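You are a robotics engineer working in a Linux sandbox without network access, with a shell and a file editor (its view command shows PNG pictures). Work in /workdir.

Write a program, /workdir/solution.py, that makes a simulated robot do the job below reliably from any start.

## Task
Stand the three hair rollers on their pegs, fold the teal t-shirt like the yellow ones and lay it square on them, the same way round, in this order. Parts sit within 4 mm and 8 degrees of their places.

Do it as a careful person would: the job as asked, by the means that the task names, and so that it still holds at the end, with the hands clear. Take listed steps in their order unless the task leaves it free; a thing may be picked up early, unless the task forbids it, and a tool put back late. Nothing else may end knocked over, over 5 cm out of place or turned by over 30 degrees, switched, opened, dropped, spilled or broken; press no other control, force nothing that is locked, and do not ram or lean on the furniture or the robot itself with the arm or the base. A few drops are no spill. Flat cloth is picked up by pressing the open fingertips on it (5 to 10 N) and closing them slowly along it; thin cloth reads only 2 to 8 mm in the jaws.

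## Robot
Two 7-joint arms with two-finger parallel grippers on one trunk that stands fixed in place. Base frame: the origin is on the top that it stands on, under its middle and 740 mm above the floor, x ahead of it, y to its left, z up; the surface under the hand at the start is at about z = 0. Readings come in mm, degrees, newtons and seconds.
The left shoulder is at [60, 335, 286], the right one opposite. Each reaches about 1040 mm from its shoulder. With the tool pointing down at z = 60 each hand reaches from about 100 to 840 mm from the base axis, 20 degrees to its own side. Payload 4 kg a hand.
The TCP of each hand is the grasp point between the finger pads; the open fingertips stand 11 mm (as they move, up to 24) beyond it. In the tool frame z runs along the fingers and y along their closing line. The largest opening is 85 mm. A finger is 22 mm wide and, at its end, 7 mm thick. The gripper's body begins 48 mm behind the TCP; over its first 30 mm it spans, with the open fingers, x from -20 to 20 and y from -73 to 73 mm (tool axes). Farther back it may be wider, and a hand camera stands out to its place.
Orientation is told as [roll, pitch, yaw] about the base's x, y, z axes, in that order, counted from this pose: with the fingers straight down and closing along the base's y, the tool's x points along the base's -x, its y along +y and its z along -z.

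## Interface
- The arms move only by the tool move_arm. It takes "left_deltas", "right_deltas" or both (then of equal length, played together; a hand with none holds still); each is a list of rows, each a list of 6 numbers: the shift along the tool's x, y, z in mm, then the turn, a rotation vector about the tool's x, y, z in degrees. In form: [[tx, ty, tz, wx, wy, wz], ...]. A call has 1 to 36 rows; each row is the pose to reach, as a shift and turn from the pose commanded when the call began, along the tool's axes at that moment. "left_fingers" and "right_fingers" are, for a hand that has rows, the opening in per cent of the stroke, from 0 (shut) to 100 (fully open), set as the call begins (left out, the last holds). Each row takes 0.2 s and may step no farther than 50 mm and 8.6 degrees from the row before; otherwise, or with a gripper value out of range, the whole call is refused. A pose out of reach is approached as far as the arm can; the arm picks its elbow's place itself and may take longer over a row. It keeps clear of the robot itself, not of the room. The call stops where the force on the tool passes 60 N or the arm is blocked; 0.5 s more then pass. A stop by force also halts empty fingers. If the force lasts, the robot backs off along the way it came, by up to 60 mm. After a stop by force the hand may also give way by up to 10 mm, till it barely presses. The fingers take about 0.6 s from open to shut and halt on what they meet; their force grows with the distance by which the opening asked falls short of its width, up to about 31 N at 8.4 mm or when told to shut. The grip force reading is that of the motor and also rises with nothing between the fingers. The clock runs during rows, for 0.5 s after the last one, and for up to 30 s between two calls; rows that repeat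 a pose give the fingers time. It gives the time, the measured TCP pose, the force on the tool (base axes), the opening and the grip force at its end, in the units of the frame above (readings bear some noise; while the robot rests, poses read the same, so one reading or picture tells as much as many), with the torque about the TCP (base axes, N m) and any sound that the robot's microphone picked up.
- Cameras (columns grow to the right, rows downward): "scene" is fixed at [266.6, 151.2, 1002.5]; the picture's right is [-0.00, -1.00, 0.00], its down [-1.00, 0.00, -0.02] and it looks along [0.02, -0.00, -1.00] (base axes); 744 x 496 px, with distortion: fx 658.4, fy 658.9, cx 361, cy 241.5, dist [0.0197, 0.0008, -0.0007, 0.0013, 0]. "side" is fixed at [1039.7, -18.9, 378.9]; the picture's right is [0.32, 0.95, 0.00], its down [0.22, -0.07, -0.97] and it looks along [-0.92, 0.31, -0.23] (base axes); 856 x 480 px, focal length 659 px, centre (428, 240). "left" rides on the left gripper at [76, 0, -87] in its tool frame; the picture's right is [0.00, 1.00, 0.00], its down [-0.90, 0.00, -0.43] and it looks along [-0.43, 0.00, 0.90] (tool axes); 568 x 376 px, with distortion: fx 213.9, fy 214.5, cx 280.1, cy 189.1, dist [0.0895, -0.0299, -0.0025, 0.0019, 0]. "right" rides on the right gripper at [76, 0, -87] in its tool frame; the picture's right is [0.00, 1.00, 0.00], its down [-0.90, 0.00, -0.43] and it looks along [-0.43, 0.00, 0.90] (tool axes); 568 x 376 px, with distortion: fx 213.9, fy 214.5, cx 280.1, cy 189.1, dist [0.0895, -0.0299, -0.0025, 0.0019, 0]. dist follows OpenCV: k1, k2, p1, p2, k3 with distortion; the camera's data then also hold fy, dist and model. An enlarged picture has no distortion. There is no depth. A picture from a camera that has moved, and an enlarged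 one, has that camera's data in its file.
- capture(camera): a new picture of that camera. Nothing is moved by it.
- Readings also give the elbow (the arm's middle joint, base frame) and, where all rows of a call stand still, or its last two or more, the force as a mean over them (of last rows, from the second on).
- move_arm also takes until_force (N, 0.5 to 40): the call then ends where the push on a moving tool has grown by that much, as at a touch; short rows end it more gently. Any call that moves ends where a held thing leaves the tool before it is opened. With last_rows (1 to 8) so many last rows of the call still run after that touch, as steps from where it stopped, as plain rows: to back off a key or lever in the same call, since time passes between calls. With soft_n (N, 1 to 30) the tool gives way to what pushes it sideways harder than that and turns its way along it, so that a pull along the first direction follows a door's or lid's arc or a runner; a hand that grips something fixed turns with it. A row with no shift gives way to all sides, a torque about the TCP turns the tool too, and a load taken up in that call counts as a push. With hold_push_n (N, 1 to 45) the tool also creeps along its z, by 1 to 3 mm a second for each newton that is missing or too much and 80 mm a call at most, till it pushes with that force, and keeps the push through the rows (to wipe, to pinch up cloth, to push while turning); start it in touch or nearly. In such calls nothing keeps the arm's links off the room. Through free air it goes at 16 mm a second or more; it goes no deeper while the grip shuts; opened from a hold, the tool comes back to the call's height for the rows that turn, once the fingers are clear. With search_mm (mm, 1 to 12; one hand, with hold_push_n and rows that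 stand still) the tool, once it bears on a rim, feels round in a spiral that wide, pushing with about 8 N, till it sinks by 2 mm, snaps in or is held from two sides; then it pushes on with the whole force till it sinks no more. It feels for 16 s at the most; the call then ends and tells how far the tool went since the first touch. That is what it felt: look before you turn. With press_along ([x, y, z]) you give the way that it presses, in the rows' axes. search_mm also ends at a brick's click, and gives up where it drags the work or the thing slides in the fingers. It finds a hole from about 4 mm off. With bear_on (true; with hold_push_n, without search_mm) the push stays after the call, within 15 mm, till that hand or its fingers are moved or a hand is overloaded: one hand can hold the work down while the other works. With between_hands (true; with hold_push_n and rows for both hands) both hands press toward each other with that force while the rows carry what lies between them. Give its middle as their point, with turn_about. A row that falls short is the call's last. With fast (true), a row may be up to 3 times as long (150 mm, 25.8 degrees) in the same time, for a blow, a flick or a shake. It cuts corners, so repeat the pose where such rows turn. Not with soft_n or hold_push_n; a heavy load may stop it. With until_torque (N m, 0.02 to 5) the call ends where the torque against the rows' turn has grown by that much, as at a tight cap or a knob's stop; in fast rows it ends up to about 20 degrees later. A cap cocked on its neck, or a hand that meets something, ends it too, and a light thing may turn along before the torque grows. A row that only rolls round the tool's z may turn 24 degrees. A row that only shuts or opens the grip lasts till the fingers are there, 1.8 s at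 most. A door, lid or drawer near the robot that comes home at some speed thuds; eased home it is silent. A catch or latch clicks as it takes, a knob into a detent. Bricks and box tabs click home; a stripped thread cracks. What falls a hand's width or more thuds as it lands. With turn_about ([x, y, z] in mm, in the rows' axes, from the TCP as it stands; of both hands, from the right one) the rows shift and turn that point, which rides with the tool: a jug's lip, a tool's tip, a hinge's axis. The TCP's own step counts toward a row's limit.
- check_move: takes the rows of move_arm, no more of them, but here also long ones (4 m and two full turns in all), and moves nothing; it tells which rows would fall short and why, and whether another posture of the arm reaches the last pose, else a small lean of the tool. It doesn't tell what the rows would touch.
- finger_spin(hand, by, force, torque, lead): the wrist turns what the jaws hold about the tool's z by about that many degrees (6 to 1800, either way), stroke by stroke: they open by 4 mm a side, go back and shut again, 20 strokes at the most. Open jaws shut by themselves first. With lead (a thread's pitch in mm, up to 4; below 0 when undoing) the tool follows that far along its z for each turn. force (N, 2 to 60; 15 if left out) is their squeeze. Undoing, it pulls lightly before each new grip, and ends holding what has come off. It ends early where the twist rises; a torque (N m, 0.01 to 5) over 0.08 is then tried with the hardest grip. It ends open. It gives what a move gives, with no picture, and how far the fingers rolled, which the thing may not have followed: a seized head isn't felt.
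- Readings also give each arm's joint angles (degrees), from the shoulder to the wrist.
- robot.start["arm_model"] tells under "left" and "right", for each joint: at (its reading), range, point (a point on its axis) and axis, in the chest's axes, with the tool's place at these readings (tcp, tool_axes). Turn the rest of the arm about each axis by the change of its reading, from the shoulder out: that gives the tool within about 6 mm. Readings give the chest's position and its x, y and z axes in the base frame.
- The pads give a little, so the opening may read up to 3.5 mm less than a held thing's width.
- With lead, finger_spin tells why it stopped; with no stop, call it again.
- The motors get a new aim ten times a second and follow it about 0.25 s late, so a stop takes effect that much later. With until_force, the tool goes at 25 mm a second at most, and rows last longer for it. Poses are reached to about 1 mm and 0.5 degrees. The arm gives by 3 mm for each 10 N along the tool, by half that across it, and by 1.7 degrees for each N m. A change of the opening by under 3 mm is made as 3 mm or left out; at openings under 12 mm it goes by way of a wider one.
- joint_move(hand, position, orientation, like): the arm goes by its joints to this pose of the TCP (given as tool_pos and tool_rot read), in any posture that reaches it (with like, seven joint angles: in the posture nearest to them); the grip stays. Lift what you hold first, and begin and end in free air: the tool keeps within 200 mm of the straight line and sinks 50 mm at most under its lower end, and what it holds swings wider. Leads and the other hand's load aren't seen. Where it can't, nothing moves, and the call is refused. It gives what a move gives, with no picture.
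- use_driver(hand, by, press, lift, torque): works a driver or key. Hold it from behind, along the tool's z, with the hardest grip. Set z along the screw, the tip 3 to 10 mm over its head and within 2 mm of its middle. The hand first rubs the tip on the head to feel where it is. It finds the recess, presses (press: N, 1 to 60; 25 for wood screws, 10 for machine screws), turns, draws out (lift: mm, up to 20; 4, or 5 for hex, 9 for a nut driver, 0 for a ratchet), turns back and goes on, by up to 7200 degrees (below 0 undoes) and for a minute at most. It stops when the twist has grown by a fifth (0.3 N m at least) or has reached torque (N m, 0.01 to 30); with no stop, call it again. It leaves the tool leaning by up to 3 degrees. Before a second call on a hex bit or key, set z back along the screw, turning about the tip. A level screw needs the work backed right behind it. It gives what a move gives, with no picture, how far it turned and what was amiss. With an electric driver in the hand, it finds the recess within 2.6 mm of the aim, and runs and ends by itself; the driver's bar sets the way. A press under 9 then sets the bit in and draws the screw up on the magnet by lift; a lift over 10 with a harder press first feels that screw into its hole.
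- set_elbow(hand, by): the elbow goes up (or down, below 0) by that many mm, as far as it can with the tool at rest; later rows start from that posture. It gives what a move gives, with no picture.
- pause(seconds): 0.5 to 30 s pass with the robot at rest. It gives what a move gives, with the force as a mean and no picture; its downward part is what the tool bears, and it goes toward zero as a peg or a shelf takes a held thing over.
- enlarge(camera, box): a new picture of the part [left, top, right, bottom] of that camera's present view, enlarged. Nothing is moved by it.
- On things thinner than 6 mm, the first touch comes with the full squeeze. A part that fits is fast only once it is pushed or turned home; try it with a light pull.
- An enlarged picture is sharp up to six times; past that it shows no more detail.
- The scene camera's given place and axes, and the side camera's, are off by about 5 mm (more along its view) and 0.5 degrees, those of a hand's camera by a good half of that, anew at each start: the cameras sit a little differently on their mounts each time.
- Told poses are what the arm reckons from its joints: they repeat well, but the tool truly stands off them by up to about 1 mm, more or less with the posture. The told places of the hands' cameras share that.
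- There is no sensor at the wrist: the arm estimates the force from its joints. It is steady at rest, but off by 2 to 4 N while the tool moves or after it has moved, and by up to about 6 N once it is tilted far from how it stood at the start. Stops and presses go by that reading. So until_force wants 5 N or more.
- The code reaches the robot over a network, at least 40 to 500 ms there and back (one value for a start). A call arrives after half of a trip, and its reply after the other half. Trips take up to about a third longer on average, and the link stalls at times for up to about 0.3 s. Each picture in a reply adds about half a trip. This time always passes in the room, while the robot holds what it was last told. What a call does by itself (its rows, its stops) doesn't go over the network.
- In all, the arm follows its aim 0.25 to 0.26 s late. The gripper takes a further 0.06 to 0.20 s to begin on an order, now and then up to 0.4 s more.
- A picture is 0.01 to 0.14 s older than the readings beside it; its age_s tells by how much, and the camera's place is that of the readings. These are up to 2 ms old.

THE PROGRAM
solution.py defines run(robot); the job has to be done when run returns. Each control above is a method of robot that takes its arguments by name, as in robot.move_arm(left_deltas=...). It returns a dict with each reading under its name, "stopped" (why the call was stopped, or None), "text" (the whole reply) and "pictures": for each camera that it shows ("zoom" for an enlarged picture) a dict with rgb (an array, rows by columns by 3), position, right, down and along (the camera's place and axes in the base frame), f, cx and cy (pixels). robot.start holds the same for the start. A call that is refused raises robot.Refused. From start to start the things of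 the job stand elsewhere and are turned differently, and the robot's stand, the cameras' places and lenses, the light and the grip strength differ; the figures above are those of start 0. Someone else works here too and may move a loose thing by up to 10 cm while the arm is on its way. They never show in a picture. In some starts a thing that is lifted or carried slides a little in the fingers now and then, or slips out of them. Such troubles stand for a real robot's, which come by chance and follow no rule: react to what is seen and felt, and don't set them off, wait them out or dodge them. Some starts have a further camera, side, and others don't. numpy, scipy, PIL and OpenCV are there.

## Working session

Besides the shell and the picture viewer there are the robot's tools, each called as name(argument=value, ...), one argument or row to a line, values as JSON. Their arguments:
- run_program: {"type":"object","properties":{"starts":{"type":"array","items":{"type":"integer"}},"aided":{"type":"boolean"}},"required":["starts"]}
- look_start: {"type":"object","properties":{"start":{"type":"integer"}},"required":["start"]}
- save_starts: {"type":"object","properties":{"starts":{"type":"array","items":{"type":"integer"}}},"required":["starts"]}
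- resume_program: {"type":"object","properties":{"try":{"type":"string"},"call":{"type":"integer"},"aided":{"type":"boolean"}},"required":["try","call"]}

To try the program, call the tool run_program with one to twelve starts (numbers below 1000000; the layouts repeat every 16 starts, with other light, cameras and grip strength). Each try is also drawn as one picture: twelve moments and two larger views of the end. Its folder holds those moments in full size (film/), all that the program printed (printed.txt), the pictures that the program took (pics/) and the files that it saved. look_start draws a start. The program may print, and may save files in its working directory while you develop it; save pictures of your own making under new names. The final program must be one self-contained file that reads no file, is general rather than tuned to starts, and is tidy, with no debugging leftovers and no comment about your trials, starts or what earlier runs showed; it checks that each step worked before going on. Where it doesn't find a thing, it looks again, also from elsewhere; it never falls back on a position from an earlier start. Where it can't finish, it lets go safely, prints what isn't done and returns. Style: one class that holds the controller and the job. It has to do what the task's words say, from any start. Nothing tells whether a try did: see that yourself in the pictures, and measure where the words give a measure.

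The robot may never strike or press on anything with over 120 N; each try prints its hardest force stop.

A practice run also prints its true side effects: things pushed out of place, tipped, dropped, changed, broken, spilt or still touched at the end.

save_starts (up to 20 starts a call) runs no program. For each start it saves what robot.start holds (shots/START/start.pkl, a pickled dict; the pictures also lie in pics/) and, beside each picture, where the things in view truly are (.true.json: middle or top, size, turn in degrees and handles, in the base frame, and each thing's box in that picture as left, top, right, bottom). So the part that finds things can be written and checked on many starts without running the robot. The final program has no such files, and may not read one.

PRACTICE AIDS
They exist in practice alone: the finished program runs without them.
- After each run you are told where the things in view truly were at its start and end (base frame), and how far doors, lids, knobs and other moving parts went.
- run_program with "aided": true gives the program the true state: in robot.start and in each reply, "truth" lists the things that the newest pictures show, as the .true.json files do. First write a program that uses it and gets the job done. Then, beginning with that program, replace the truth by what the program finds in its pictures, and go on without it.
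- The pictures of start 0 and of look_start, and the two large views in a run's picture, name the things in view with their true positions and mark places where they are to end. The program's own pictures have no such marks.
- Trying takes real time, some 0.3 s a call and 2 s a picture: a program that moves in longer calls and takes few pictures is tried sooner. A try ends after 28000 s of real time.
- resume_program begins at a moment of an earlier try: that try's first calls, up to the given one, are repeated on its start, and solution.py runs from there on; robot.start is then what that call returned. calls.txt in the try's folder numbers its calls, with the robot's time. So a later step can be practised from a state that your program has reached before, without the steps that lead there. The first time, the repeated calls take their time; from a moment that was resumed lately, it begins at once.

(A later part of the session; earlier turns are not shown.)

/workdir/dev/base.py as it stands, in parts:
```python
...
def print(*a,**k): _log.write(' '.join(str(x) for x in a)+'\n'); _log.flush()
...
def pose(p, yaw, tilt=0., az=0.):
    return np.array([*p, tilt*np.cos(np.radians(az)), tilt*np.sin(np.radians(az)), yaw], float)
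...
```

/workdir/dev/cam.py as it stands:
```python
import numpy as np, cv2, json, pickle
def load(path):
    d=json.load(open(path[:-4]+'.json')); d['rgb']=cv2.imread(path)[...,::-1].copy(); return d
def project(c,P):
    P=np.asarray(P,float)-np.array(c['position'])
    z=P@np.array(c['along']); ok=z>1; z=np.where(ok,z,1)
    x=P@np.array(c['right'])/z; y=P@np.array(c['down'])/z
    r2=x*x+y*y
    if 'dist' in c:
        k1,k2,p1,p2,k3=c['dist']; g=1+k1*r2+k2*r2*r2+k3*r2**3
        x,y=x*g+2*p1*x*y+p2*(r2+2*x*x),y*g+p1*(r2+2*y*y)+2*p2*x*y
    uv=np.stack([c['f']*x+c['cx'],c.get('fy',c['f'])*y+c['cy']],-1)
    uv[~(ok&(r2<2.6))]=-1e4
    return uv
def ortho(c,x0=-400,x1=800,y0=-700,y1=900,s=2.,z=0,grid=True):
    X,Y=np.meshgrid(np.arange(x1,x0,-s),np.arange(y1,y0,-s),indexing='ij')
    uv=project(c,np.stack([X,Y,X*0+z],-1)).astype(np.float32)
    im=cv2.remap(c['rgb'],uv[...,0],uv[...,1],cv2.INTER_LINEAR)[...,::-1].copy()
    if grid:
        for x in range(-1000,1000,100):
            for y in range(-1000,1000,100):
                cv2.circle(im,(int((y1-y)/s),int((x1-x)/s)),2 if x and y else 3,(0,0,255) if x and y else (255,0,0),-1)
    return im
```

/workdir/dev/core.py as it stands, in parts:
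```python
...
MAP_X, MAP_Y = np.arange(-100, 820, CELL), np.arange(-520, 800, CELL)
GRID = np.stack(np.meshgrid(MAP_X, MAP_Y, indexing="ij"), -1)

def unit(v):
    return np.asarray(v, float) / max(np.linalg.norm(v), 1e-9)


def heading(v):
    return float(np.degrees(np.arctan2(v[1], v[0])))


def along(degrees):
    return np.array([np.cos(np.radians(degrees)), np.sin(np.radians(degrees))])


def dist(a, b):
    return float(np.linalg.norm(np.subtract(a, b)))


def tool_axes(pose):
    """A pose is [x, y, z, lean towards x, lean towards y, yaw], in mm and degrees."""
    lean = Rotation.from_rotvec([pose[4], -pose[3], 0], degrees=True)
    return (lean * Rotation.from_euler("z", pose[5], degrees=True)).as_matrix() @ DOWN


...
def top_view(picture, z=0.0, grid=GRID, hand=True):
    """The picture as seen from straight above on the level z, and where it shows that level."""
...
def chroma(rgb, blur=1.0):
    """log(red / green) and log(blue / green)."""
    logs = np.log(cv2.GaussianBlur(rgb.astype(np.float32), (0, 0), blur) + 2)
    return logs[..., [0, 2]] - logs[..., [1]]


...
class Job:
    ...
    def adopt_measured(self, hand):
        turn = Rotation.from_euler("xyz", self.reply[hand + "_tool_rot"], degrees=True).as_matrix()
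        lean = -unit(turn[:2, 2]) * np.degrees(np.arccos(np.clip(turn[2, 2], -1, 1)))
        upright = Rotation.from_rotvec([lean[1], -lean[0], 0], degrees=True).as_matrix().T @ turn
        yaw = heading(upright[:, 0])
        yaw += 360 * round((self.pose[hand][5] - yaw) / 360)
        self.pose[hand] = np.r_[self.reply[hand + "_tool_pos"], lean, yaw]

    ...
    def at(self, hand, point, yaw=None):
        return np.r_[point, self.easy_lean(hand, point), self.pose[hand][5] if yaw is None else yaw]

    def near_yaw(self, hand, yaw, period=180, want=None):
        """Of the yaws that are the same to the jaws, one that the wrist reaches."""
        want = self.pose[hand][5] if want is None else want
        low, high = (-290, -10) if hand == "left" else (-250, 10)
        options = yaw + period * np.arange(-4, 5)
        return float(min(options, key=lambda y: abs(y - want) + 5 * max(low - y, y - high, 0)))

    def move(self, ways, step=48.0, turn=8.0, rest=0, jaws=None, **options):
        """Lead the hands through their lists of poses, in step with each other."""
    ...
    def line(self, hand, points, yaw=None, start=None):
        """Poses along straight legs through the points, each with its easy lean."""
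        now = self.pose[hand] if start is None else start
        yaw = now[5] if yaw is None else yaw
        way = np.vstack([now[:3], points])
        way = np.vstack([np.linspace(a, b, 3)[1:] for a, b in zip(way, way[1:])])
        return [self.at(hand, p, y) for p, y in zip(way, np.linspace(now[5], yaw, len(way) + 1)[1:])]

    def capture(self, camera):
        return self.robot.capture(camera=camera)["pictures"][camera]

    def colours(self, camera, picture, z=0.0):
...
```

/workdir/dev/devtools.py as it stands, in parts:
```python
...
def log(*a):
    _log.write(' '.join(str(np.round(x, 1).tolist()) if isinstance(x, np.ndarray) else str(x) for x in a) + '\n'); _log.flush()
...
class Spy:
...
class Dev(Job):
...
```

View /tmp/a.png

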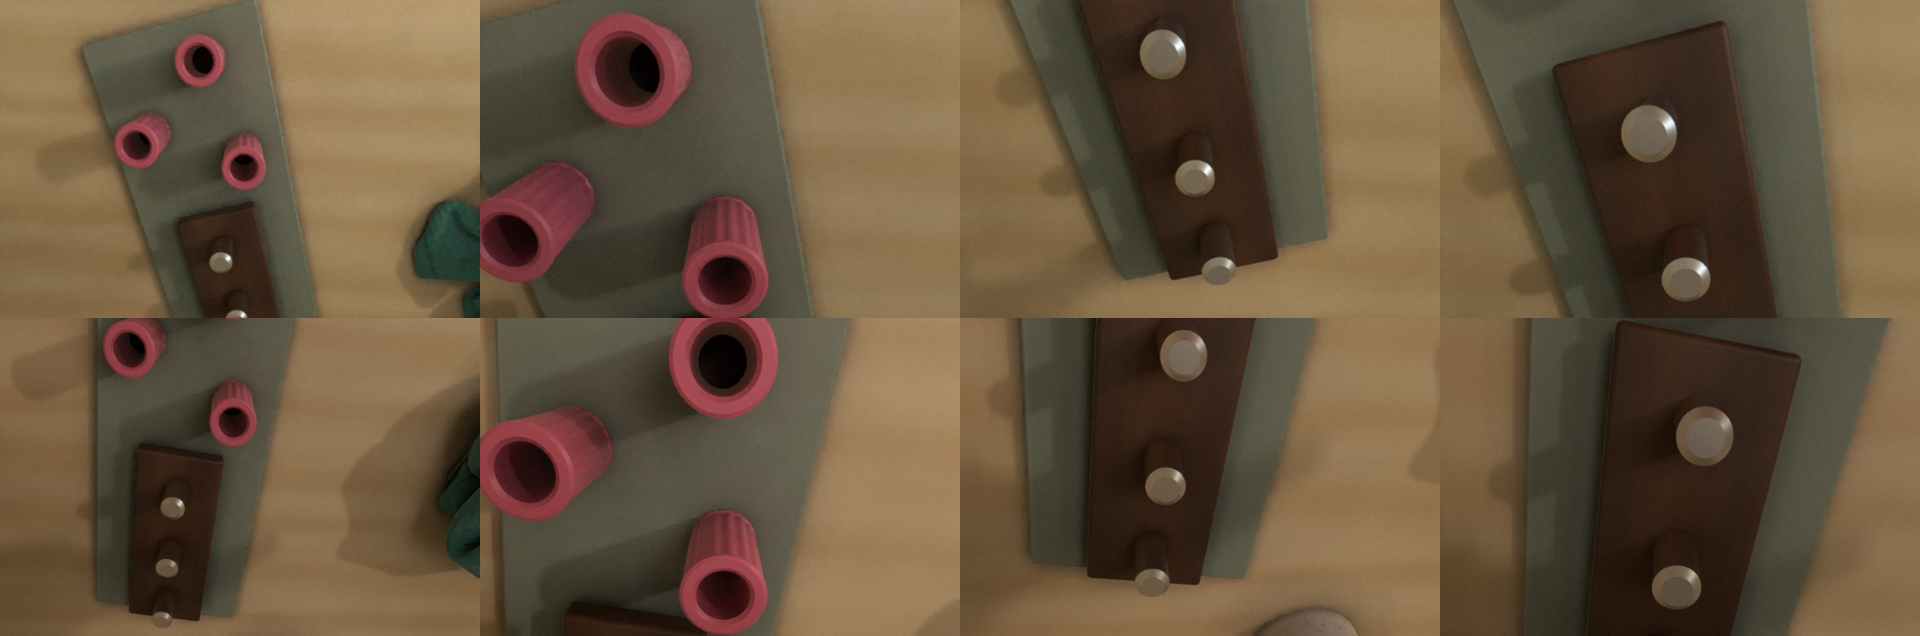

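```bash
cd /workdir; cat > /tmp/m.py <<'EOF'
import sys; sys.path.insert(0,'dev')
import cv2,numpy as np
from cam import *
from scipy import ndimage
out=[]
for s,f,c,z in ((0,'008',(484,393),70),(0,'008',(413,363),70),(5,'008',(434,382),70),(0,'011',(284,369),68),(0,'014',(284,369),68),(5,'014',(241,437),68)):
    p=load(f'runs/009_start{s}/pics/{f}_zoom.png')
    g=np.arange(-30,30,0.2)
    X,Y=np.meshgrid(c[0]-g,c[1]-g,indexing='ij')
    uv=project(p,np.stack([X,Y,X*0+z],-1)).astype(np.float32)
    im=cv2.remap(p['rgb'],uv[...,0],uv[...,1],cv2.INTER_LINEAR)[...,::-1].copy()
    for k in range(0,300,25):
        for l in range(0,300,25): im[k:k+2,l:l+2]=(0,255,0) if (k,l)!=(150,150) else (255,255,255)
    out.append(im)
cv2.imwrite('/tmp/a.png',np.hstack(out))
EOF
python3 /tmp/m.py
```

```text
(no output)
```

View /tmp/a.png

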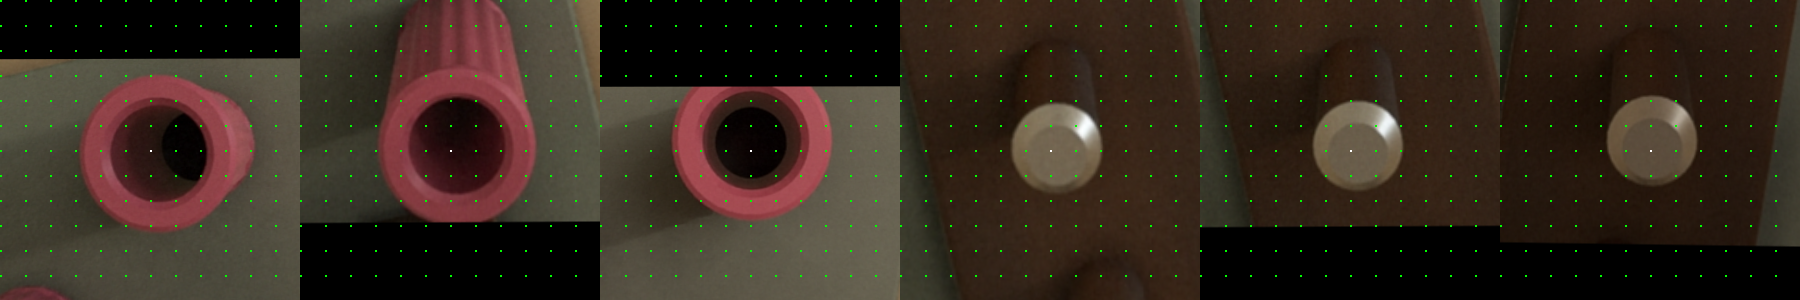

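```bash
cd /workdir; python3 - <<'EOF'
import pickle,json,numpy as np
s=pickle.load(open('shots/0/start.pkl','rb'))
print([k for k in s])
for h in ('left','right'):
    m=s['arm_model'][h]; print(h,{k:np.round(v,2).tolist() for k,v in m.items()})
for i in range(16):
    th=[]
    for c in ('scene','left','right','side'):
        try: th+=json.load(open(f'shots/{i}/pics/000_{c}.true.json'))['things']
        except: pass
    g=lambda n:[(t['centre'][:2],t.get('yaw')) for t in th if t['name']==n][:1]
    s=pickle.load(open(f'shots/{i}/start.pkl','rb'))
    print(i,g('roller stand'),g('linen board'),np.round(s['left_tool_pos']),np.round(s['right_tool_pos']),list(s['pictures']), np.round(s['chest position']))
EOF
```

```text
['stopped', 'text', 'time', 'left_tool_pos', 'left_tool_rot', 'left_contact_force', 'left_torque', 'left_grip_width', 'left_grasp_force', 'left_joint angles', 'left_elbow', 'right_tool_pos', 'right_tool_rot', 'right_contact_force', 'right_torque', 'right_grip_width', 'right_grasp_force', 'right_joint angles', 'right_elbow', 'chest position', 'chest axes', 'pictures', 'arm_model']Traceback (most recent call last):
  File "<stdin>", line 5, in <module>
    return _wrapfunc(a, 'round', decimals=decimals, out=out)
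    return _wrapit(obj, method, *args, **kwds)
    result = getattr(arr, method)(*args, **kwds)
numpy._core._exceptions._UFuncOutputCastingError: Cannot cast ufunc 'multiply' output from dtype('float64') to dtype('bool') with casting rule 'same_kind'
```

```bash
cd /workdir; python3 - <<'EOF'
import pickle,json,numpy as np
s=pickle.load(open('shots/0/start.pkl','rb'))
for h in ('left','right'):
    m=s['arm_model'][h]; print(h,{k:(np.round(v,1).tolist() if k in('range','axis','point') else '') for k,v in m.items()})
for i in range(16):
    th=[]
    for c in ('scene','left','right','side'):
        try: th+=json.load(open(f'shots/{i}/pics/000_{c}.true.json'))['things']
        except: pass
    g=lambda n:[(t['centre'][:2],t.get('yaw')) for t in th if t['name']==n][:1]
    s=pickle.load(open(f'shots/{i}/start.pkl','rb'))
    print(i,g('roller stand'),g('linen board'),np.round(s['left_tool_pos']),np.round(s['right_tool_pos']),len(s['pictures']))
EOF
```

```text
left {'at': '', 'range': [[-175.0, 175.0], [-126.0, 126.0], [-175.0, 175.0], [2.0, 145.0], [-175.0, 175.0], [-117.0, 117.0], [-175.0, 175.0]], 'point': [[60.0, 330.0, -128.3], [60.3, 335.4, 0.0], [133.3, 337.2, 197.4], [209.0, 327.2, 393.6], [378.8, 433.2, 335.0], [463.6, 489.7, 305.9], [463.2, 489.6, 138.5]], 'axis': [[0.0, 0.0, -1.0], [0.1, 1.0, 0.0], [0.3, -0.0, 0.9], [-0.5, 0.8, 0.2], [0.8, 0.5, -0.3], [-0.6, 0.8, 0.0], [-0.0, 0.0, -1.0]], 'slides': '', 'tcp': '', 'tool_axes': ''}
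right {'at': '', 'range': [[-175.0, 175.0], [-126.0, 126.0], [-175.0, 175.0], [2.0, 145.0], [-175.0, 175.0], [-117.0, 117.0], [-175.0, 175.0]], 'point': [[60.0, -330.0, -128.3], [64.1, -333.5, 0.0], [123.2, -274.9, 193.3], [172.7, -207.8, 386.6], [305.2, -46.9, 383.3], [374.9, 32.9, 381.7], [374.7, 33.1, 214.2]], 'axis': [[0.0, 0.0, 1.0], [-0.8, 0.7, 0.0], [-0.3, -0.3, -0.9], [-0.8, 0.7, -0.0], [-0.7, -0.8, 0.0], [-0.8, 0.7, 0.0], [0.0, -0.0, 1.0]], 'slides': '', 'tcp': '', 'tool_axes': ''}
0 [([284.0, 369.0], 103.0)] [([369.0, -176.0], 72.0)] [463. 490. 282.] [375.  33. 358.] 4
1 [([256.0, 392.0], 95.0)] [] [391. 545. 302.] [375.  32. 362.] 4
2 [([238.0, 374.0], 110.0)] [([376.0, -252.0], 101.0)] [481. 565. 315.] [372.  56. 292.] 4
3 [([297.0, 423.0], 93.0)] [] [399. 483. 345.] [374.  40. 350.] 4
4 [([258.0, 442.0], 93.0)] [([366.0, -214.0], 106.0)] [376. 501. 344.] [369.  72. 348.] 4
5 [([241.0, 437.0], 80.0)] [([318.0, -189.0], 81.0)] [397. 485. 353.] [375.  37. 308.] 4
6 [([252.0, 426.0], 104.0)] [([317.0, -187.0], 66.0)] [352. 464. 358.] [371.  63. 345.] 4
7 [([276.0, 382.0], 98.0)] [([372.0, -183.0], 106.0)] [486. 537. 323.] [372.  53. 282.] 4
8 [([241.0, -157.0], -86.0)] [] [460.   0. 377.] [ 286. -360.  370.] 4
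9 [([239.0, 382.0], 108.0)] [([329.0, -189.0], 111.0)] [448. 524. 336.] [375.  31. 332.] 4
10 [([295.0, 416.0], 97.0)] [([373.0, -228.0], 80.0)] [351. 463. 365.] [374.  45. 288.] 4
11 [([240.0, 382.0], 101.0)] [([324.0, -215.0], 115.0)] [388. 515. 333.] [374.  46. 334.] 4
12 [([234.0, 408.0], 110.0)] [([308.0, -208.0], 98.0)] [413. 599. 275.] [372.  52. 311.] 4
13 [([292.0, 404.0], 101.0)] [([325.0, -276.0], 117.0)] [444. 561. 302.] [375.  32. 327.] 4
14 [([236.0, 394.0], 94.0)] [([325.0, -201.0], 108.0)] [522. 546. 268.] [376.   2. 337.] 4
15 [([282.0, 418.0], 88.0)] [] [436. 619. 296.] [374.  48. 340.] 4
```

```bash
cd /workdir; cat > dev/rollers.py <<'EOF'

    # ---- hair rollers

    def circles(self, picture, middle, z, peg):
        """The pegs' tops, or the rollers' bores, that lie on the level z round about middle."""
        steps = np.arange(-260.0, 260.0)
        grid = middle + np.stack(np.meshgrid(steps, steps, indexing="ij"), -1)
        rgb, seen = top_view(picture, z, grid)
        rgb = cv2.GaussianBlur(rgb.astype(np.float32), (0, 0), 0.8)
        red = rgb[..., 0] - np.maximum(rgb[..., 1], 0.6 * rgb[..., 2])
        level = np.log(rgb[..., 1] + 6) if peg else np.log(np.maximum(red, 0) + 6)
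        inside, outside = (7.0, 11.5) if peg else (12.5, 7.5)

        def ring(image, radius):
            return np.array([cv2.warpAffine(image, np.c_[np.eye(2), radius * along(a)], image.shape,
                                            flags=cv2.INTER_LINEAR | cv2.WARP_INVERSE_MAP) for a in range(0, 360, 24)])
        edges = np.sort(ring(level, inside) - ring(level, outside), 0)
        score = edges[2] + edges.mean(0)
        if not peg:
            score += 0.5 * (ring(level, 13.5) - ring(level, 17.5)).mean(0)
        pink = np.median(ring(chroma(rgb, 0.5)[..., 0].copy(), inside), 0) - self.wood[picture["camera"]][0] > 0.3
        good = (edges[2] > (0.3 if peg else 0.1)) & (pink != peg) & ndimage.minimum_filter(seen, 21)
        found = []
        for i, j in np.argwhere(good & (score == ndimage.maximum_filter(score, 21))):
            near = np.s_[i - 4:i + 5, j - 4:j + 5]
            weight = np.maximum(score[near] - 0.75 * score[i, j], 0)
            found.append(np.tensordot(weight, grid[near], 2) / weight.sum())
        return found

    def see_rollers(self, hand, point, height, yaw):
        """With the camera right over the point: the stand's three places (xy, taken) and the rollers beside it."""
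        self.travel(hand, [*(point + CAMERA_OUT * along(yaw)), height], yaw)
        picture = self.capture(hand)
        sites = [(p, False) for p in self.circles(picture, point, PEG_TOP, True)]
        sites += [(p, True) for p in self.circles(picture, point, SEAT + ROLLER_LENGTH, False)]

        def misfit(three):
            a, b, c = (site[0] for site in three)
            return abs(dist(a, c) - 2 * PEG_PITCH) + 2 * dist((a + c) / 2, b)
        stand = min(itertools.permutations(sites, 3), key=misfit, default=None)
        stand = stand if stand and misfit(stand) < 12 else []
        seated = [project(picture, [[*p, SEAT + ROLLER_LENGTH]]) for p, taken in stand if taken]
        loose = [p for p in self.circles(picture, point, BOARD + ROLLER_LENGTH, False)
                 if all(dist(project(picture, [[*p, BOARD + ROLLER_LENGTH]]), q) > 6 for q in seated)]
        self.note("rollers", sites, stand, loose)
        return stand, loose, [p for p, taken in sites if not taken]

    def upright(self, point, yaw, lean):
        """A pose that leans about the jaws' closing line only, away from the hand's camera."""
        return np.r_[point, lean * along(yaw), yaw]

    def seat_roller(self, hand, roller, peg, things):
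        """Take the roller and push it down over the peg."""
        out = peg - self.shoulder[hand][:2]
        yaw = self.near_yaw(hand, heading(out) + 180, 360, -180)
        grip = BOARD + ROLLER_LENGTH - GRIP_DEPTH
        lean = max(self.inward_lean(hand, [*peg, SEAT + grip - BOARD]), self.inward_lean(hand, [*roller, grip]))
        for _ in range(3):
            facing = self.near_yaw(hand, heading(roller - self.shoulder[hand][:2]) + 180, 360, -180)
            loose = self.see_rollers(hand, roller, 165, facing)[1]
            if not loose:
                return False
            before, roller = roller, min(loose, key=lambda p: dist(p, roller))
            if dist(before, roller) < 20:
                break
        others = [p for p in loose + things if dist(p, roller) > 25]

        def crowding(turn):
            pads = [roller + side * 36 * along(facing + turn + 90) for side in (-1, 1)]
            return abs(turn) / 20 + sum(max(48 - dist(p, q), 0) for p in others for q in pads)
        facing += min(range(-60, 61, 10), key=crowding)
        self.move({hand: [self.upright([*roller, z], facing, lean) for z in (130, 100)]}, step=70, turn=16, jaws={hand: 50})
        if self.move({hand: self.upright([*roller, grip], facing, lean)}, step=20, rest=1):
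            self.move({hand: self.pose[hand]}, rest=3, jaws={hand: 22})
        width = self.reply[hand + "_grip_width"]
        if not 24 < width < 34:
            self.let_go([hand], 50, 110)
            return False
        hover = [*(peg + CAMERA_OUT * along(yaw) * 0.6), 175]
        if not self.move({hand: [self.upright([*roller, 165], facing, lean), self.at(hand, hover, yaw)]}, step=40, rest=1):
            self.let_go([hand], 50, 30)
            return False
        pegs = self.circles(self.capture(hand), peg, PEG_TOP, True)
        self.note("pegs", pegs)
        if pegs:
            peg = min(pegs, key=lambda p: dist(p, peg))
        return self.push_on(hand, peg, yaw, lean, grip - BOARD)

    def push_on(self, hand, peg, yaw, lean, grip):
        if not self.move({hand: [self.upright([*peg, grip + z], yaw, lean) for z in (118, 84)]}, step=30, rest=1):
            self.let_go([hand], 50, 60)
            return False
        self.move({hand: self.upright([*peg, grip + SEAT - 6], yaw, lean)}, step=10, until_force=7)
        self.note("depth", self.reply[hand + "_tool_pos"][2] - grip)
        if self.reply[hand + "_tool_pos"][2] - grip > PEG_TOP - 15:
            self.move({hand: self.pose[hand]}, rest=2, hold_push_n=10, search_mm=6,
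                      press_along=[float(v) for v in -tool_axes(self.pose[hand])[2]])
            self.adopt_measured(hand)
            self.note("depth", self.reply[hand + "_tool_pos"][2] - grip)
        self.let_go([hand], 46, 80)
        return True

    def inward_lean(self, hand, point):
        """The least lean towards the shoulder with which the elbow bends far enough for a point close to it."""
        rel = np.asarray(point, float) - self.shoulder[hand]
        leans = np.radians(np.arange(0, 41))
        span = np.hypot(np.hypot(*rel[:2]) + 310 * np.sin(leans), rel[2] + 310 * np.cos(leans))
        return float(np.argmax(np.r_[span[:-1] > 258, True]))

    def do_rollers(self):
        hand = "left"
        middle = np.array([340.0, 400.0])
        for _ in range(9):
            stand, loose, pegs = self.see_rollers(hand, middle, 290, -180)
            if not stand:
                return False
            free = [p for p, taken in stand if not taken]
            if not free:
                return True
            if not loose:
                return False
            middle = np.mean([stand[1][0]] + [np.mean(loose, 0)], 0) - [30, 0]
            peg = min(free, key=lambda p: dist(p, self.shoulder[hand][:2]))
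            roller = min(loose, key=lambda p: dist(p, peg))
            self.seat_roller(hand, roller, peg, [p for p, _ in stand])
        return False
EOF
python3 - <<'EOF'
s=open('/workdir/dev/core.py').read()
s=s.replace("import cv2\n","import itertools\n\nimport cv2\n",1)
s=s.replace('''GRID = np.stack''','''CAMERA_OUT = 76.0
BOARD, SEAT, PEG_TOP, PEG_PITCH = 8.0, 30.0, 67.5, 55.0
ROLLER_LENGTH, GRIP_DEPTH = 62.0, 18.0
GRID = np.stack''',1)
s=s.replace('''        return self.robot.capture(camera=camera)["pictures"][camera]
''','''        picture = dict(self.robot.capture(camera=camera)["pictures"][camera], camera=camera)
        if camera not in self.wood:
            self.colours(camera, picture)
        return picture

    def travel(self, hand, point, yaw=None):
        """Go through free air: up first, down last."""
        now = self.pose[hand]
        way = [[*now[:2], min(point[2], now[2] + 120)]] if point[2] > now[2] + 60 else []
        done = self.move({hand: self.line(hand, way + [point], yaw)}, step=100, turn=20, rest=1)
        self.raise_elbow(hand)
        return done

    def raise_elbow(self, hand):
        out = unit(self.pose[hand][:2] - self.shoulder[hand][:2])
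        elbow = self.reply[hand + "_elbow"][:2] - self.shoulder[hand][:2]
        if abs(out[0] * elbow[1] - out[1] * elbow[0]) > 120:
            self.reply = self.robot.set_elbow(hand=hand, by=150)

    def let_go(self, hands, opening, rise):
        self.move({h: self.pose[h] for h in hands}, rest=2, jaws={h: opening for h in hands})
        self.move({h: self.pose[h] + [0, 0, rise, 0, 0, 0] for h in hands}, step=40)

    def note(self, *a):
        pass
''')
open('/workdir/dev/core.py','w').write(s)
s=open('/workdir/dev/devtools.py').read()
s=s.replace('''    k = 0
''','''    k = 0
    def note(self, *a):
        def f(x):
            if isinstance(x, np.ndarray): return np.round(x, 1).tolist()
            if isinstance(x, (list, tuple)): return [f(y) for y in x]
            if isinstance(x, (float, np.floating)): return round(float(x), 2)
            return x
        log(*[f(x) for x in a])
''')
open('/workdir/dev/devtools.py','w').write(s)
EOF
cat > /tmp/x.py <<'EOF'

def run(robot):
    j = Dev(Spy(robot))
    print('rollers', j.do_rollers())
EOF
cat dev/core.py dev/rollers.py dev/devtools.py /tmp/x.py > solution.py
cat > /tmp/t.py <<'EOF'
import sys,glob,pickle,time; sys.path.insert(0,'/workdir/dev'); sys.path.insert(0,'/workdir')
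import os; os.chdir('/tmp')
from solution import *
from cam import load
class R: start=pickle.load(open('/workdir/shots/0/start.pkl','rb'))
for s in (0,5):
  j=Job(R)
  for f in sorted(glob.glob(f'/workdir/runs/009_start{s}/pics/*left.png'))[1:]:
    p=load(f); p['camera']='left'; j.colours('left',p); t=time.time()
    print(f[-12:],[np.round(j.circles(p,np.array([340,400.]),z,pg),1).tolist() for z,pg in ((67.5,True),(70,False))],round(time.time()-t,2))
EOF
python3 /tmp/t.py
```

```text
003_left.png [[[338.2, 380.3]], [[413.5, 362.3], [428.9, 437.9], [483.6, 392.3]]] 0.31
007_left.png [[], [[414.4, 361.5], [429.6, 436.3], [483.7, 391.0]]] 0.25
010_left.png [[[285.2, 367.9], [337.1, 380.1]], []] 0.24
013_left.png [[[285.6, 367.7], [337.2, 379.8]], []] 0.24
003_left.png [[[245.2, 435.9], [298.5, 426.8]], [[361.1, 380.9], [405.0, 444.7], [437.6, 381.1]]] 0.27
007_left.png [[], [[360.2, 381.3], [403.8, 445.2], [436.3, 381.7]]] 0.26
010_left.png [[[244.1, 436.6], [297.1, 427.7]], []] 0.24
013_left.png [[[243.3, 436.8], [296.2, 428.0]], []] 0.25
```

```bash
cd /workdir; sed -i 's/rgb, seen = top_view(picture, z, grid)$/rgb, seen = top_view(picture, z, grid, hand=False)/' dev/rollers.py; sed -i 's/67.5, 55.0/67.5, 54.0/' dev/core.py; cat dev/core.py dev/rollers.py dev/devtools.py /tmp/x.py > solution.py; python3 /tmp/t.py
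```

```text
003_left.png [[[285.7, 367.7], [338.2, 380.3]], [[413.5, 362.3], [428.9, 437.9], [483.6, 392.3]]] 0.31
007_left.png [[[286.8, 367.1], [338.9, 379.5]], [[414.4, 361.5], [429.6, 436.3], [483.7, 391.0]]] 0.27
010_left.png [[[285.2, 367.9], [337.1, 380.1]], []] 0.24
013_left.png [[[285.6, 367.7], [337.2, 379.8]], []] 0.24
003_left.png [[[245.2, 435.9], [298.5, 426.8]], [[361.1, 380.9], [405.0, 444.7], [437.6, 381.1]]] 0.26
007_left.png [[[244.0, 436.5], [296.9, 427.6]], [[360.2, 381.3], [403.8, 445.2], [436.3, 381.7]]] 0.26
010_left.png [[[87.3, 569.2], [244.1, 436.6], [297.1, 427.7]], []] 0.21
013_left.png [[[243.3, 436.8], [296.2, 428.0]], []] 0.22
```

run_program(
  starts=[0,2,5,12],
)

```text
start 0: the program ran to its end; ended at 5 s after 3 calls; force stops 0; side effects: none; picture: runs/010_start0/film.png
truly, at the start (base frame, mm): roller stand middle [284.0, 369.0, 39.0], turned 103.0 degrees; hair roller middle [413.0, 363.0, 39.0], turned 103.0 degrees; hair roller middle [429.0, 440.0, 39.0], turned 103.0 degrees; hair roller middle [484.0, 393.0, 39.0], turned 103.0 degrees; teal t-shirt middle [335.0, 81.0, 35.0], its own corners (two of the hem, then the upper outer ends) [[360.0, 21.0, 1.0], [313.0, 72.0, 1.0], [347.0, 187.0, 2.0], [375.0, 105.0, 1.0]], the middle of its top edge [356.0, 96.0, 78.0], 17% lying open; roller board middle [354.0, 386.0, 4.0], turned 103.0 degrees; folded yellow t-shirt middle [375.0, -175.0, 39.0], turned 73.0 degrees; folded yellow t-shirt middle [365.0, -175.0, 18.0], turned 70.0 degrees; linen board middle [369.0, -176.0, 4.0], turned 72.0 degrees
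truly, at the end (base frame, mm): roller stand middle [284.0, 369.0, 39.0], turned 103.0 degrees; hair roller middle [413.0, 363.0, 39.0], turned 103.0 degrees; hair roller middle [429.0, 440.0, 39.0], turned 103.0 degrees; hair roller middle [484.0, 393.0, 39.0], turned 103.0 degrees; teal t-shirt middle [335.0, 81.0, 35.0], its own corners (two of the hem, then the upper outer ends) [[360.0, 21.0, 1.0], [313.0, 72.0, 1.0], [347.0, 187.0, 2.0], [375.0, 105.0, 1.0]], the middle of its top edge [356.0, 96.0, 78.0], 17% lying open; roller board middle [354.0, 386.0, 4.0], turned 103.0 degrees; folded yellow t-shirt middle [375.0, -175.0, 39.0], turned 73.0 degrees; folded yellow t-shirt middle [365.0, -175.0, 18.0], turned 70.0 degrees; linen board middle [369.0, -176.0, 4.0], turned 72.0 degrees
rollers False

start 2: the program ran to its end; ended at 6 s after 3 calls; force stops 0; side effects: none; picture: runs/010_start2/film.png
truly, at the start (base frame, mm): roller stand middle [238.0, 374.0, 39.0], turned 110.0 degrees; hair roller middle [366.0, 383.0, 39.0], turned 110.0 degrees; hair roller middle [373.0, 461.0, 39.0], turned 110.0 degrees; hair roller middle [433.0, 421.0, 39.0], turned 110.0 degrees; teal t-shirt middle [318.0, 93.0, 36.0], its own corners (two of the hem, then the upper outer ends) [[391.0, 89.0, 3.0], [306.0, 72.0, 20.0], [303.0, 194.0, 1.0], [372.0, 16.0, 1.0]], the middle of its top edge [225.0, 141.0, 3.0], 16% lying open; roller board middle [305.0, 398.0, 4.0], turned 110.0 degrees; folded yellow t-shirt middle [380.0, -248.0, 39.0], turned 102.0 degrees; folded yellow t-shirt middle [370.0, -261.0, 18.0], turned 100.0 degrees; linen board middle [376.0, -252.0, 4.0], turned 101.0 degrees
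truly, at the end (base frame, mm): roller stand middle [238.0, 374.0, 39.0], turned 110.0 degrees; hair roller middle [366.0, 383.0, 39.0], turned 110.0 degrees; hair roller middle [373.0, 461.0, 39.0], turned 110.0 degrees; hair roller middle [433.0, 421.0, 39.0], turned 110.0 degrees; teal t-shirt middle [318.0, 93.0, 36.0], its own corners (two of the hem, then the upper outer ends) [[391.0, 89.0, 3.0], [306.0, 72.0, 20.0], [303.0, 194.0, 1.0], [372.0, 16.0, 1.0]], the middle of its top edge [225.0, 141.0, 3.0], 16% lying open; roller board middle [305.0, 398.0, 4.0], turned 110.0 degrees; folded yellow t-shirt middle [380.0, -248.0, 39.0], turned 102.0 degrees; folded yellow t-shirt middle [370.0, -261.0, 18.0], turned 100.0 degrees; linen board middle [376.0, -252.0, 4.0], turned 101.0 degrees
rollers False

start 5: the program ran to its end; ended at 7 s after 3 calls; force stops 0; side effects: none; picture: runs/010_start5/film.png
truly, at the start (base frame, mm): roller stand middle [241.0, 437.0, 39.0], turned 80.0 degrees; hair roller middle [357.0, 382.0, 39.0], turned 80.0 degrees; hair roller middle [402.0, 446.0, 39.0], turned 80.0 degrees; hair roller middle [434.0, 382.0, 39.0], turned 80.0 degrees; teal t-shirt middle [309.0, 119.0, 35.0], its own corners (two of the hem, then the upper outer ends) [[284.0, 179.0, 1.0], [331.0, 128.0, 1.0], [297.0, 13.0, 2.0], [269.0, 94.0, 1.0]], the middle of its top edge [288.0, 104.0, 78.0], 17% lying open; folded yellow t-shirt middle [323.0, -187.0, 39.0], turned 82.0 degrees; roller board middle [312.0, 425.0, 4.0], turned 80.0 degrees; folded yellow t-shirt middle [314.0, -183.0, 18.0], turned 80.0 degrees; linen board middle [318.0, -189.0, 4.0], turned 81.0 degrees
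truly, at the end (base frame, mm): roller stand middle [241.0, 437.0, 39.0], turned 80.0 degrees; hair roller middle [357.0, 382.0, 39.0], turned 80.0 degrees; hair roller middle [402.0, 446.0, 39.0], turned 80.0 degrees; hair roller middle [434.0, 382.0, 39.0], turned 80.0 degrees; teal t-shirt middle [309.0, 119.0, 35.0], its own corners (two of the hem, then the upper outer ends) [[284.0, 179.0, 1.0], [331.0, 128.0, 1.0], [297.0, 13.0, 2.0], [269.0, 94.0, 1.0]], the middle of its top edge [288.0, 104.0, 78.0], 17% lying open; roller board middle [312.0, 425.0, 4.0], turned 80.0 degrees; folded yellow t-shirt middle [323.0, -187.0, 39.0], turned 82.0 degrees; folded yellow t-shirt middle [314.0, -183.0, 18.0], turned 80.0 degrees; linen board middle [318.0, -189.0, 4.0], turned 81.0 degrees
rollers False

start 12: the program ran to its end; ended at 6 s after 3 calls; force stops 0; side effects: none; picture: runs/010_start12/film.png
truly, at the start (base frame, mm): roller stand middle [234.0, 408.0, 39.0], turned 110.0 degrees; hair roller middle [363.0, 417.0, 39.0], turned 110.0 degrees; hair roller middle [370.0, 495.0, 39.0], turned 110.0 degrees; hair roller middle [430.0, 455.0, 39.0], turned 110.0 degrees; teal t-shirt middle [309.0, 119.0, 35.0], its own corners (two of the hem, then the upper outer ends) [[284.0, 179.0, 1.0], [331.0, 128.0, 1.0], [297.0, 13.0, 2.0], [269.0, 94.0, 1.0]], the middle of its top edge [288.0, 104.0, 78.0], 17% lying open; roller board middle [302.0, 432.0, 4.0], turned 110.0 degrees; folded yellow t-shirt middle [313.0, -204.0, 39.0], turned 99.0 degrees; folded yellow t-shirt middle [301.0, -216.0, 18.0], turned 96.0 degrees; linen board middle [308.0, -208.0, 4.0], turned 98.0 degrees
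truly, at the end (base frame, mm): roller stand middle [234.0, 408.0, 39.0], turned 110.0 degrees; hair roller middle [363.0, 417.0, 39.0], turned 110.0 degrees; hair roller middle [370.0, 495.0, 39.0], turned 110.0 degrees; hair roller middle [430.0, 455.0, 39.0], turned 110.0 degrees; teal t-shirt middle [309.0, 119.0, 35.0], its own corners (two of the hem, then the upper outer ends) [[284.0, 179.0, 1.0], [331.0, 128.0, 1.0], [297.0, 13.0, 2.0], [269.0, 94.0, 1.0]], the middle of its top edge [288.0, 104.0, 78.0], 17% lying open; roller board middle [302.0, 432.0, 4.0], turned 110.0 degrees; folded yellow t-shirt middle [313.0, -204.0, 39.0], turned 99.0 degrees; folded yellow t-shirt middle [301.0, -216.0, 18.0], turned 96.0 degrees; linen board middle [308.0, -208.0, 4.0], turned 98.0 degrees
rollers False
```

```bash
cd /workdir; cut -c1-250 runs/010_start{0,5}/log.txt; python3 -c "
import cv2,glob,numpy as np
r=[cv2.imread(sorted(glob.glob(f'runs/010_start{s}/pics/*left*.png'))[-1]) for s in (0,5,12)]
cv2.imwrite('/tmp/a.png',np.hstack(r))"
```

```text
#1 move n=11 t=3.5 dt=3.5 real=2 L 264,400,290 F2,-1,-2 w85.3 E79,502 J-80,25,-83,106,15,91,-10 
#2 set_ n=0 t=5.1 dt=1.6 real=1 L 264,400,290 F1,0,-1 w85.3 E82,425 J-72,14,-63,106,8,89,5  left hand out of reach, approached as far as the arm can: row 1
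#3 capture left
rollers [[[284.6, 368.7], False]] [] []
#1 move n=11 t=3.5 dt=3.5 real=2 L 264,400,290 F1,0,1 w85.2 E78,481 J-79,22,-79,106,13,91,-5 
#2 set_ n=0 t=6.4 dt=2.9 real=2 L 264,400,290 F-2,-1,-1 w85.2 E95,366 J-39,7,-22,107,2,88,16  left hand out of reach, approached as far as the arm can: row 1
#3 capture left
rollers [[[245.6, 436.2], False], [[298.7, 426.9], False]] [] []
```

View /tmp/a.png

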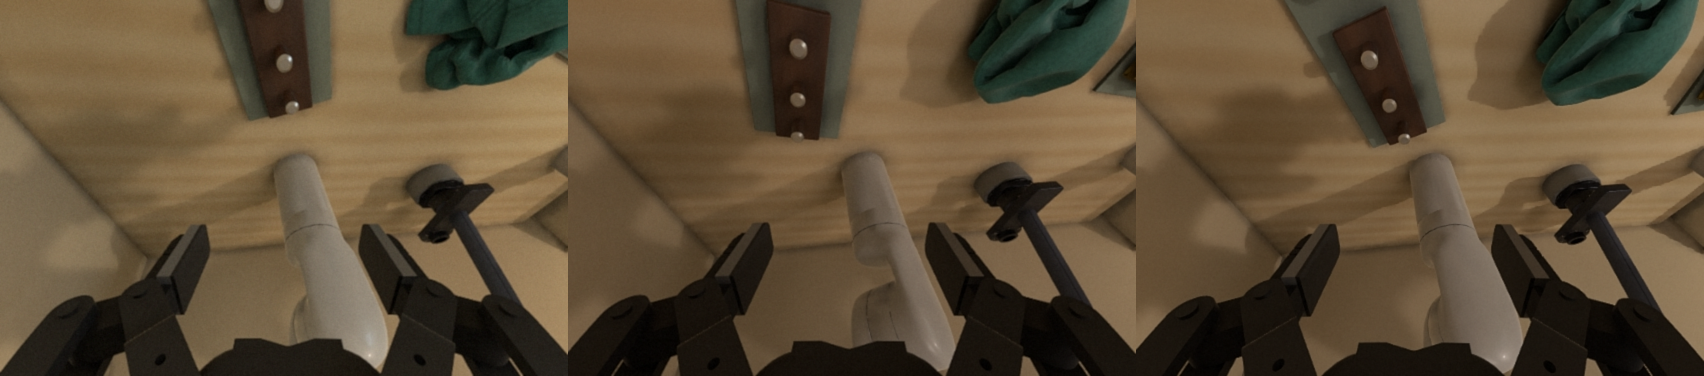

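```bash
cd /workdir; python3 - <<'EOF'
s=open('/workdir/dev/rollers.py').read()
s=s.replace('''    def see_rollers(self, hand, point, height, yaw):
        """With the camera right over the point: the stand's three places (xy, taken) and the rollers beside it."""
        self.travel(hand, [*(point + CAMERA_OUT * along(yaw)), height], yaw)
''','''    def facing(self, hand, point):
        """The yaw with which the hand's camera looks outwards over the point."""
        return self.near_yaw(hand, heading(point - self.shoulder[hand][:2]) - 30, 360, -30)

    def see_rollers(self, hand, point, height):
        """With the camera right over the point: the stand's three places (xy, taken) and the rollers beside it."""
        yaw = self.facing(hand, point)
        self.travel(hand, [*(point + CAMERA_OUT * along(yaw)), height], yaw)
''')
s=s.replace('''only, away from the hand's camera."""
        return np.r_[point, lean * along(yaw), yaw]''','''only, towards the side of the hand's camera."""
        return np.r_[point, -lean * along(yaw), yaw]''')
s=s.replace('''        out = peg - self.shoulder[hand][:2]
        yaw = self.near_yaw(hand, heading(out) + 180, 360, -180)
        grip = BOARD + ROLLER_LENGTH - GRIP_DEPTH
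        lean = max(self.inward_lean(hand, [*peg, SEAT + grip - BOARD]), self.inward_lean(hand, [*roller, grip]))
''','''        yaw = self.facing(hand, peg)
        grip = BOARD + ROLLER_LENGTH - GRIP_DEPTH
''')
s=s.replace('''            facing = self.near_yaw(hand, heading(roller - self.shoulder[hand][:2]) + 180, 360, -180)
            loose = self.see_rollers(hand, roller, 165, facing)[1]
''','''            loose = self.see_rollers(hand, roller, 165)[1]
''')
s=s.replace('''        others = [p for''','''        facing = self.facing(hand, roller)
        others = [p for''')
s=s.replace('''range(-60, 61, 10), key=crowding)
''','''range(-70, 21, 10), key=crowding)
        lean = max(self.inward_lean(hand, [*peg, SEAT + grip - BOARD], yaw), self.inward_lean(hand, [*roller, grip], facing))
''')
s=s.replace("CAMERA_OUT * along(yaw) * 0.6","CAMERA_OUT * along(yaw)")
s=s.replace('''    def inward_lean(self, hand, point):''','''    def inward_lean(self, hand, point, yaw):''')
s=s.replace('''        span = np.hypot(np.hypot(*rel[:2]) + 310 * np.sin(leans), rel[2] + 310 * np.cos(leans))
''','''        span = np.linalg.norm(rel + 310 * np.c_[np.outer(np.sin(leans), along(yaw)), np.cos(leans)], axis=1)
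''')
s=s.replace("middle = np.array([340.0, 400.0])","middle = np.array([280.0, 400.0])").replace("middle, 290, -180)","middle, 290)")
s=s.replace("middle = np.mean([stand[1][0]] + [np.mean(loose, 0)], 0) - [30, 0]","middle = stand[1][0]")
open('/workdir/dev/rollers.py','w').write(s)
EOF
cat dev/core.py dev/rollers.py dev/devtools.py /tmp/x.py > solution.py
```

```text
(no output)
```

run_program(
  starts=[2,5],
  aided=true,
)

```text
start 2: the program ran to its end; ended at 75 s after 44 calls; force stops 0; side effects: none; picture: runs/011_start2/film.png
truly, at the start (base frame, mm): roller stand middle [238.0, 374.0, 39.0], turned 110.0 degrees; hair roller middle [366.0, 383.0, 39.0], turned 110.0 degrees; hair roller middle [373.0, 461.0, 39.0], turned 110.0 degrees; hair roller middle [433.0, 421.0, 39.0], turned 110.0 degrees; teal t-shirt middle [318.0, 93.0, 36.0], its own corners (two of the hem, then the upper outer ends) [[391.0, 89.0, 3.0], [306.0, 72.0, 20.0], [303.0, 194.0, 1.0], [372.0, 16.0, 1.0]], the middle of its top edge [225.0, 141.0, 3.0], 16% lying open; roller board middle [305.0, 398.0, 4.0], turned 110.0 degrees; folded yellow t-shirt middle [380.0, -248.0, 39.0], turned 102.0 degrees; folded yellow t-shirt middle [370.0, -261.0, 18.0], turned 100.0 degrees; linen board middle [376.0, -252.0, 4.0], turned 101.0 degrees
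truly, at the end (base frame, mm): roller stand middle [236.0, 371.0, 39.0], turned 110.0 degrees; hair roller middle [185.0, 352.0, 59.0], turned 123.0 degrees; hair roller middle [235.0, 371.0, 59.0], turned 99.0 degrees; hair roller middle [286.0, 389.0, 59.0], turned 112.0 degrees; teal t-shirt middle [318.0, 93.0, 36.0], its own corners (two of the hem, then the upper outer ends) [[391.0, 89.0, 3.0], [306.0, 72.0, 20.0], [303.0, 194.0, 1.0], [372.0, 16.0, 1.0]], the middle of its top edge [225.0, 141.0, 3.0], 16% lying open; roller board middle [304.0, 396.0, 4.0], turned 110.0 degrees; folded yellow t-shirt middle [380.0, -248.0, 39.0], turned 102.0 degrees; folded yellow t-shirt middle [370.0, -261.0, 18.0], turned 100.0 degrees; linen board middle [376.0, -252.0, 4.0], turned 101.0 degrees
rollers True

start 5: the program ran to its end; ended at 2 s after 2 calls; force stops 0; side effects: none; picture: runs/011_start5/film.png
truly, at the start (base frame, mm): roller stand middle [241.0, 437.0, 39.0], turned 80.0 degrees; hair roller middle [357.0, 382.0, 39.0], turned 80.0 degrees; hair roller middle [402.0, 446.0, 39.0], turned 80.0 degrees; hair roller middle [434.0, 382.0, 39.0], turned 80.0 degrees; teal t-shirt middle [309.0, 119.0, 35.0], its own corners (two of the hem, then the upper outer ends) [[284.0, 179.0, 1.0], [331.0, 128.0, 1.0], [297.0, 13.0, 2.0], [269.0, 94.0, 1.0]], the middle of its top edge [288.0, 104.0, 78.0], 17% lying open; folded yellow t-shirt middle [323.0, -187.0, 39.0], turned 82.0 degrees; roller board middle [312.0, 425.0, 4.0], turned 80.0 degrees; folded yellow t-shirt middle [314.0, -183.0, 18.0], turned 80.0 degrees; linen board middle [318.0, -189.0, 4.0], turned 81.0 degrees
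truly, at the end (base frame, mm): roller stand middle [241.0, 437.0, 39.0], turned 80.0 degrees; hair roller middle [357.0, 382.0, 39.0], turned 80.0 degrees; hair roller middle [402.0, 446.0, 39.0], turned 80.0 degrees; hair roller middle [434.0, 382.0, 39.0], turned 80.0 degrees; teal t-shirt middle [309.0, 119.0, 35.0], its own corners (two of the hem, then the upper outer ends) [[284.0, 179.0, 1.0], [331.0, 128.0, 1.0], [297.0, 13.0, 2.0], [269.0, 94.0, 1.0]], the middle of its top edge [288.0, 104.0, 78.0], 17% lying open; roller board middle [312.0, 425.0, 4.0], turned 80.0 degrees; folded yellow t-shirt middle [323.0, -187.0, 39.0], turned 82.0 degrees; folded yellow t-shirt middle [314.0, -183.0, 18.0], turned 80.0 degrees; linen board middle [318.0, -189.0, 4.0], turned 81.0 degrees
rollers False
```

```bash
cd /workdir; cut -c1-200 runs/011_start5/log.txt; cut -c1-200 runs/011_start2/log.txt | head -24; grep depth runs/011_start2/log.txt; python3 -c "
import cv2,glob,numpy as np
r=[cv2.imread(sorted(glob.glob(f'runs/011_start{s}/pics/*left*.png'))[k]) for s,k in ((5,-1),(2,3),(2,-1))]
cv2.imwrite('/tmp/a.png',np.hstack(r))"
```

```text
#1 move n=3 t=1.2 dt=1.2 real=1 L 354,383,290 F-0,1,0 w85.2 E104,324 J15,6,28,105,-2,77,-154 
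#2 capture left [[284, 179, 1], [331, 128, 1], [297, 13, 2], [269, 94, 1]] [288, 104, 78] 0.17
rollers [[[238.2, 436.7], False], [[291.2, 427.7], False], [[349.8, 383.0], True], [[390.7, 442.5], True], [[421.1, 383.1], True]] [] [[354.4, 381.5], [398.4, 445.6], [431.0, 381.7]]
#1 move n=5 t=1.6 dt=1.6 real=1 L 354,384,290 F0,2,-0 w85.1 E102,326 J14,5,27,105,-2,77,-154 
#2 capture left [[391, 89, 3], [306, 72, 20], [303, 194, 1], [372, 16, 1]] [225, 141, 3] 0.16
rollers [[[183.0, 349.4], False], [[233.3, 368.1], False], [[283.5, 386.5], False], [[355.5, 379.3], True], [[361.6, 450.7], True], [[416.7, 414.2], True]] [[[183.0, 349.4], False], [[233.3, 368.1], F
#3 move n=3 t=3.6 dt=2.0 real=1 L 431,350,165 F-1,2,-1 w85.1 E201,301 J14,20,22,113,-10,49,-145 
#4 capture left [[391, 89, 3], [306, 72, 20], [303, 194, 1], [372, 16, 1]] [225, 141, 3] 0.16
rollers [[[361.3, 377.8], True], [[367.1, 445.0], True], [[419.0, 410.6], True]] [] [[361.4, 377.8], [368.3, 454.6], [427.1, 415.2]]
#5 move n=3 t=5.4 dt=1.8 real=1 L 361,378,100 F-0,2,1 w50.4 E294,255 J19,35,23,111,1,58,-147 
#6 move n=4 t=6.8 dt=1.4 real=2 L 361,378,51 F-2,0,2 w50.4 E328,252 J17,41,21,113,-0,50,-147 
#7 move n=4 t=8.7 dt=1.9 real=2 L 361,378,52 F1,0,0 w27.9 E327,252 J18,41,21,113,-0,51,-147 
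#8 move n=8 t=10.8 dt=2.1 real=2 L 254,322,175 F-0,1,-0 w27.9 E100,318 J25,5,25,131,-2,56,-157 
#9 capture left [[391, 89, 3], [306, 72, 20], [303, 194, 1], [372, 16, 1]] [225, 141, 3] 0.16
pegs [[182.3, 350.7], [232.0, 368.9], [281.4, 386.8], [434.6, 338.1]]
#10 move n=6 t=13.0 dt=2.2 real=2 L 182,351,129 F-1,1,1 w27.9 E170,283 J26,16,24,139,3,50,-162 
#11 move n=6 t=14.5 dt=1.5 real=2 L 182,351,114 F0,2,2 w27.9 E189,275 J26,19,24,140,2,46,-161 stopped in row 3 (left hand): the force on the tool changed by as much as was asked; the commanded pose no
depth 69.9
#12 move n=3 t=22.0 dt=7.5 real=12 L 184,355,72 F-0,2,2 w27.9 E245,255 J24,28,22,143,-1,35,-160 stopped in row 3 (left hand): it sank and bears again, or is held from two sides; the commanded pose is 
depth 28.5
#13 move n=3 t=23.4 dt=1.4 real=2 L 184,355,72 F-0,2,1 w46.4 E245,255 J24,28,22,143,-1,35,-160 
#14 move n=2 t=24.4 dt=1.0 real=1 L 184,354,152 F1,0,0 w46.4 E138,292 J30,12,27,138,5,56,-165 
#15 move n=5 t=26.3 dt=1.9 real=2 L 306,345,291 F-1,1,1 w46.4 E107,318 J22,6,29,106,-2,85,-155 
#16 capture left [[391, 89, 3], [306, 72, 20], [303, 194, 1], [372, 16, 1]] [225, 141, 3] 0.16
rollers [[[232.2, 367.5], False], [[282.3, 385.8], False], [[182.2, 349.2], True], [[358.9, 448.2], True], [[414.3, 411.7], True]] [[[282.3, 385.8], False], [[232.2, 367.5], False], [[182.2, 349.2], T
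#17 move n=5 t=28.7 dt=2.4 real=2 L 440,444,165 F-1,2,1 w46.4 E229,319 J6,23,31,109,-15,52,-140 
#18 capture left [[391, 89, 3], [306, 72, 20], [303, 194, 1], [372, 16, 1]] [225, 141, 3] 0.16
depth 69.9
depth 28.5
depth 69.9
depth 28.2
depth 68.4
depth 27.9
```

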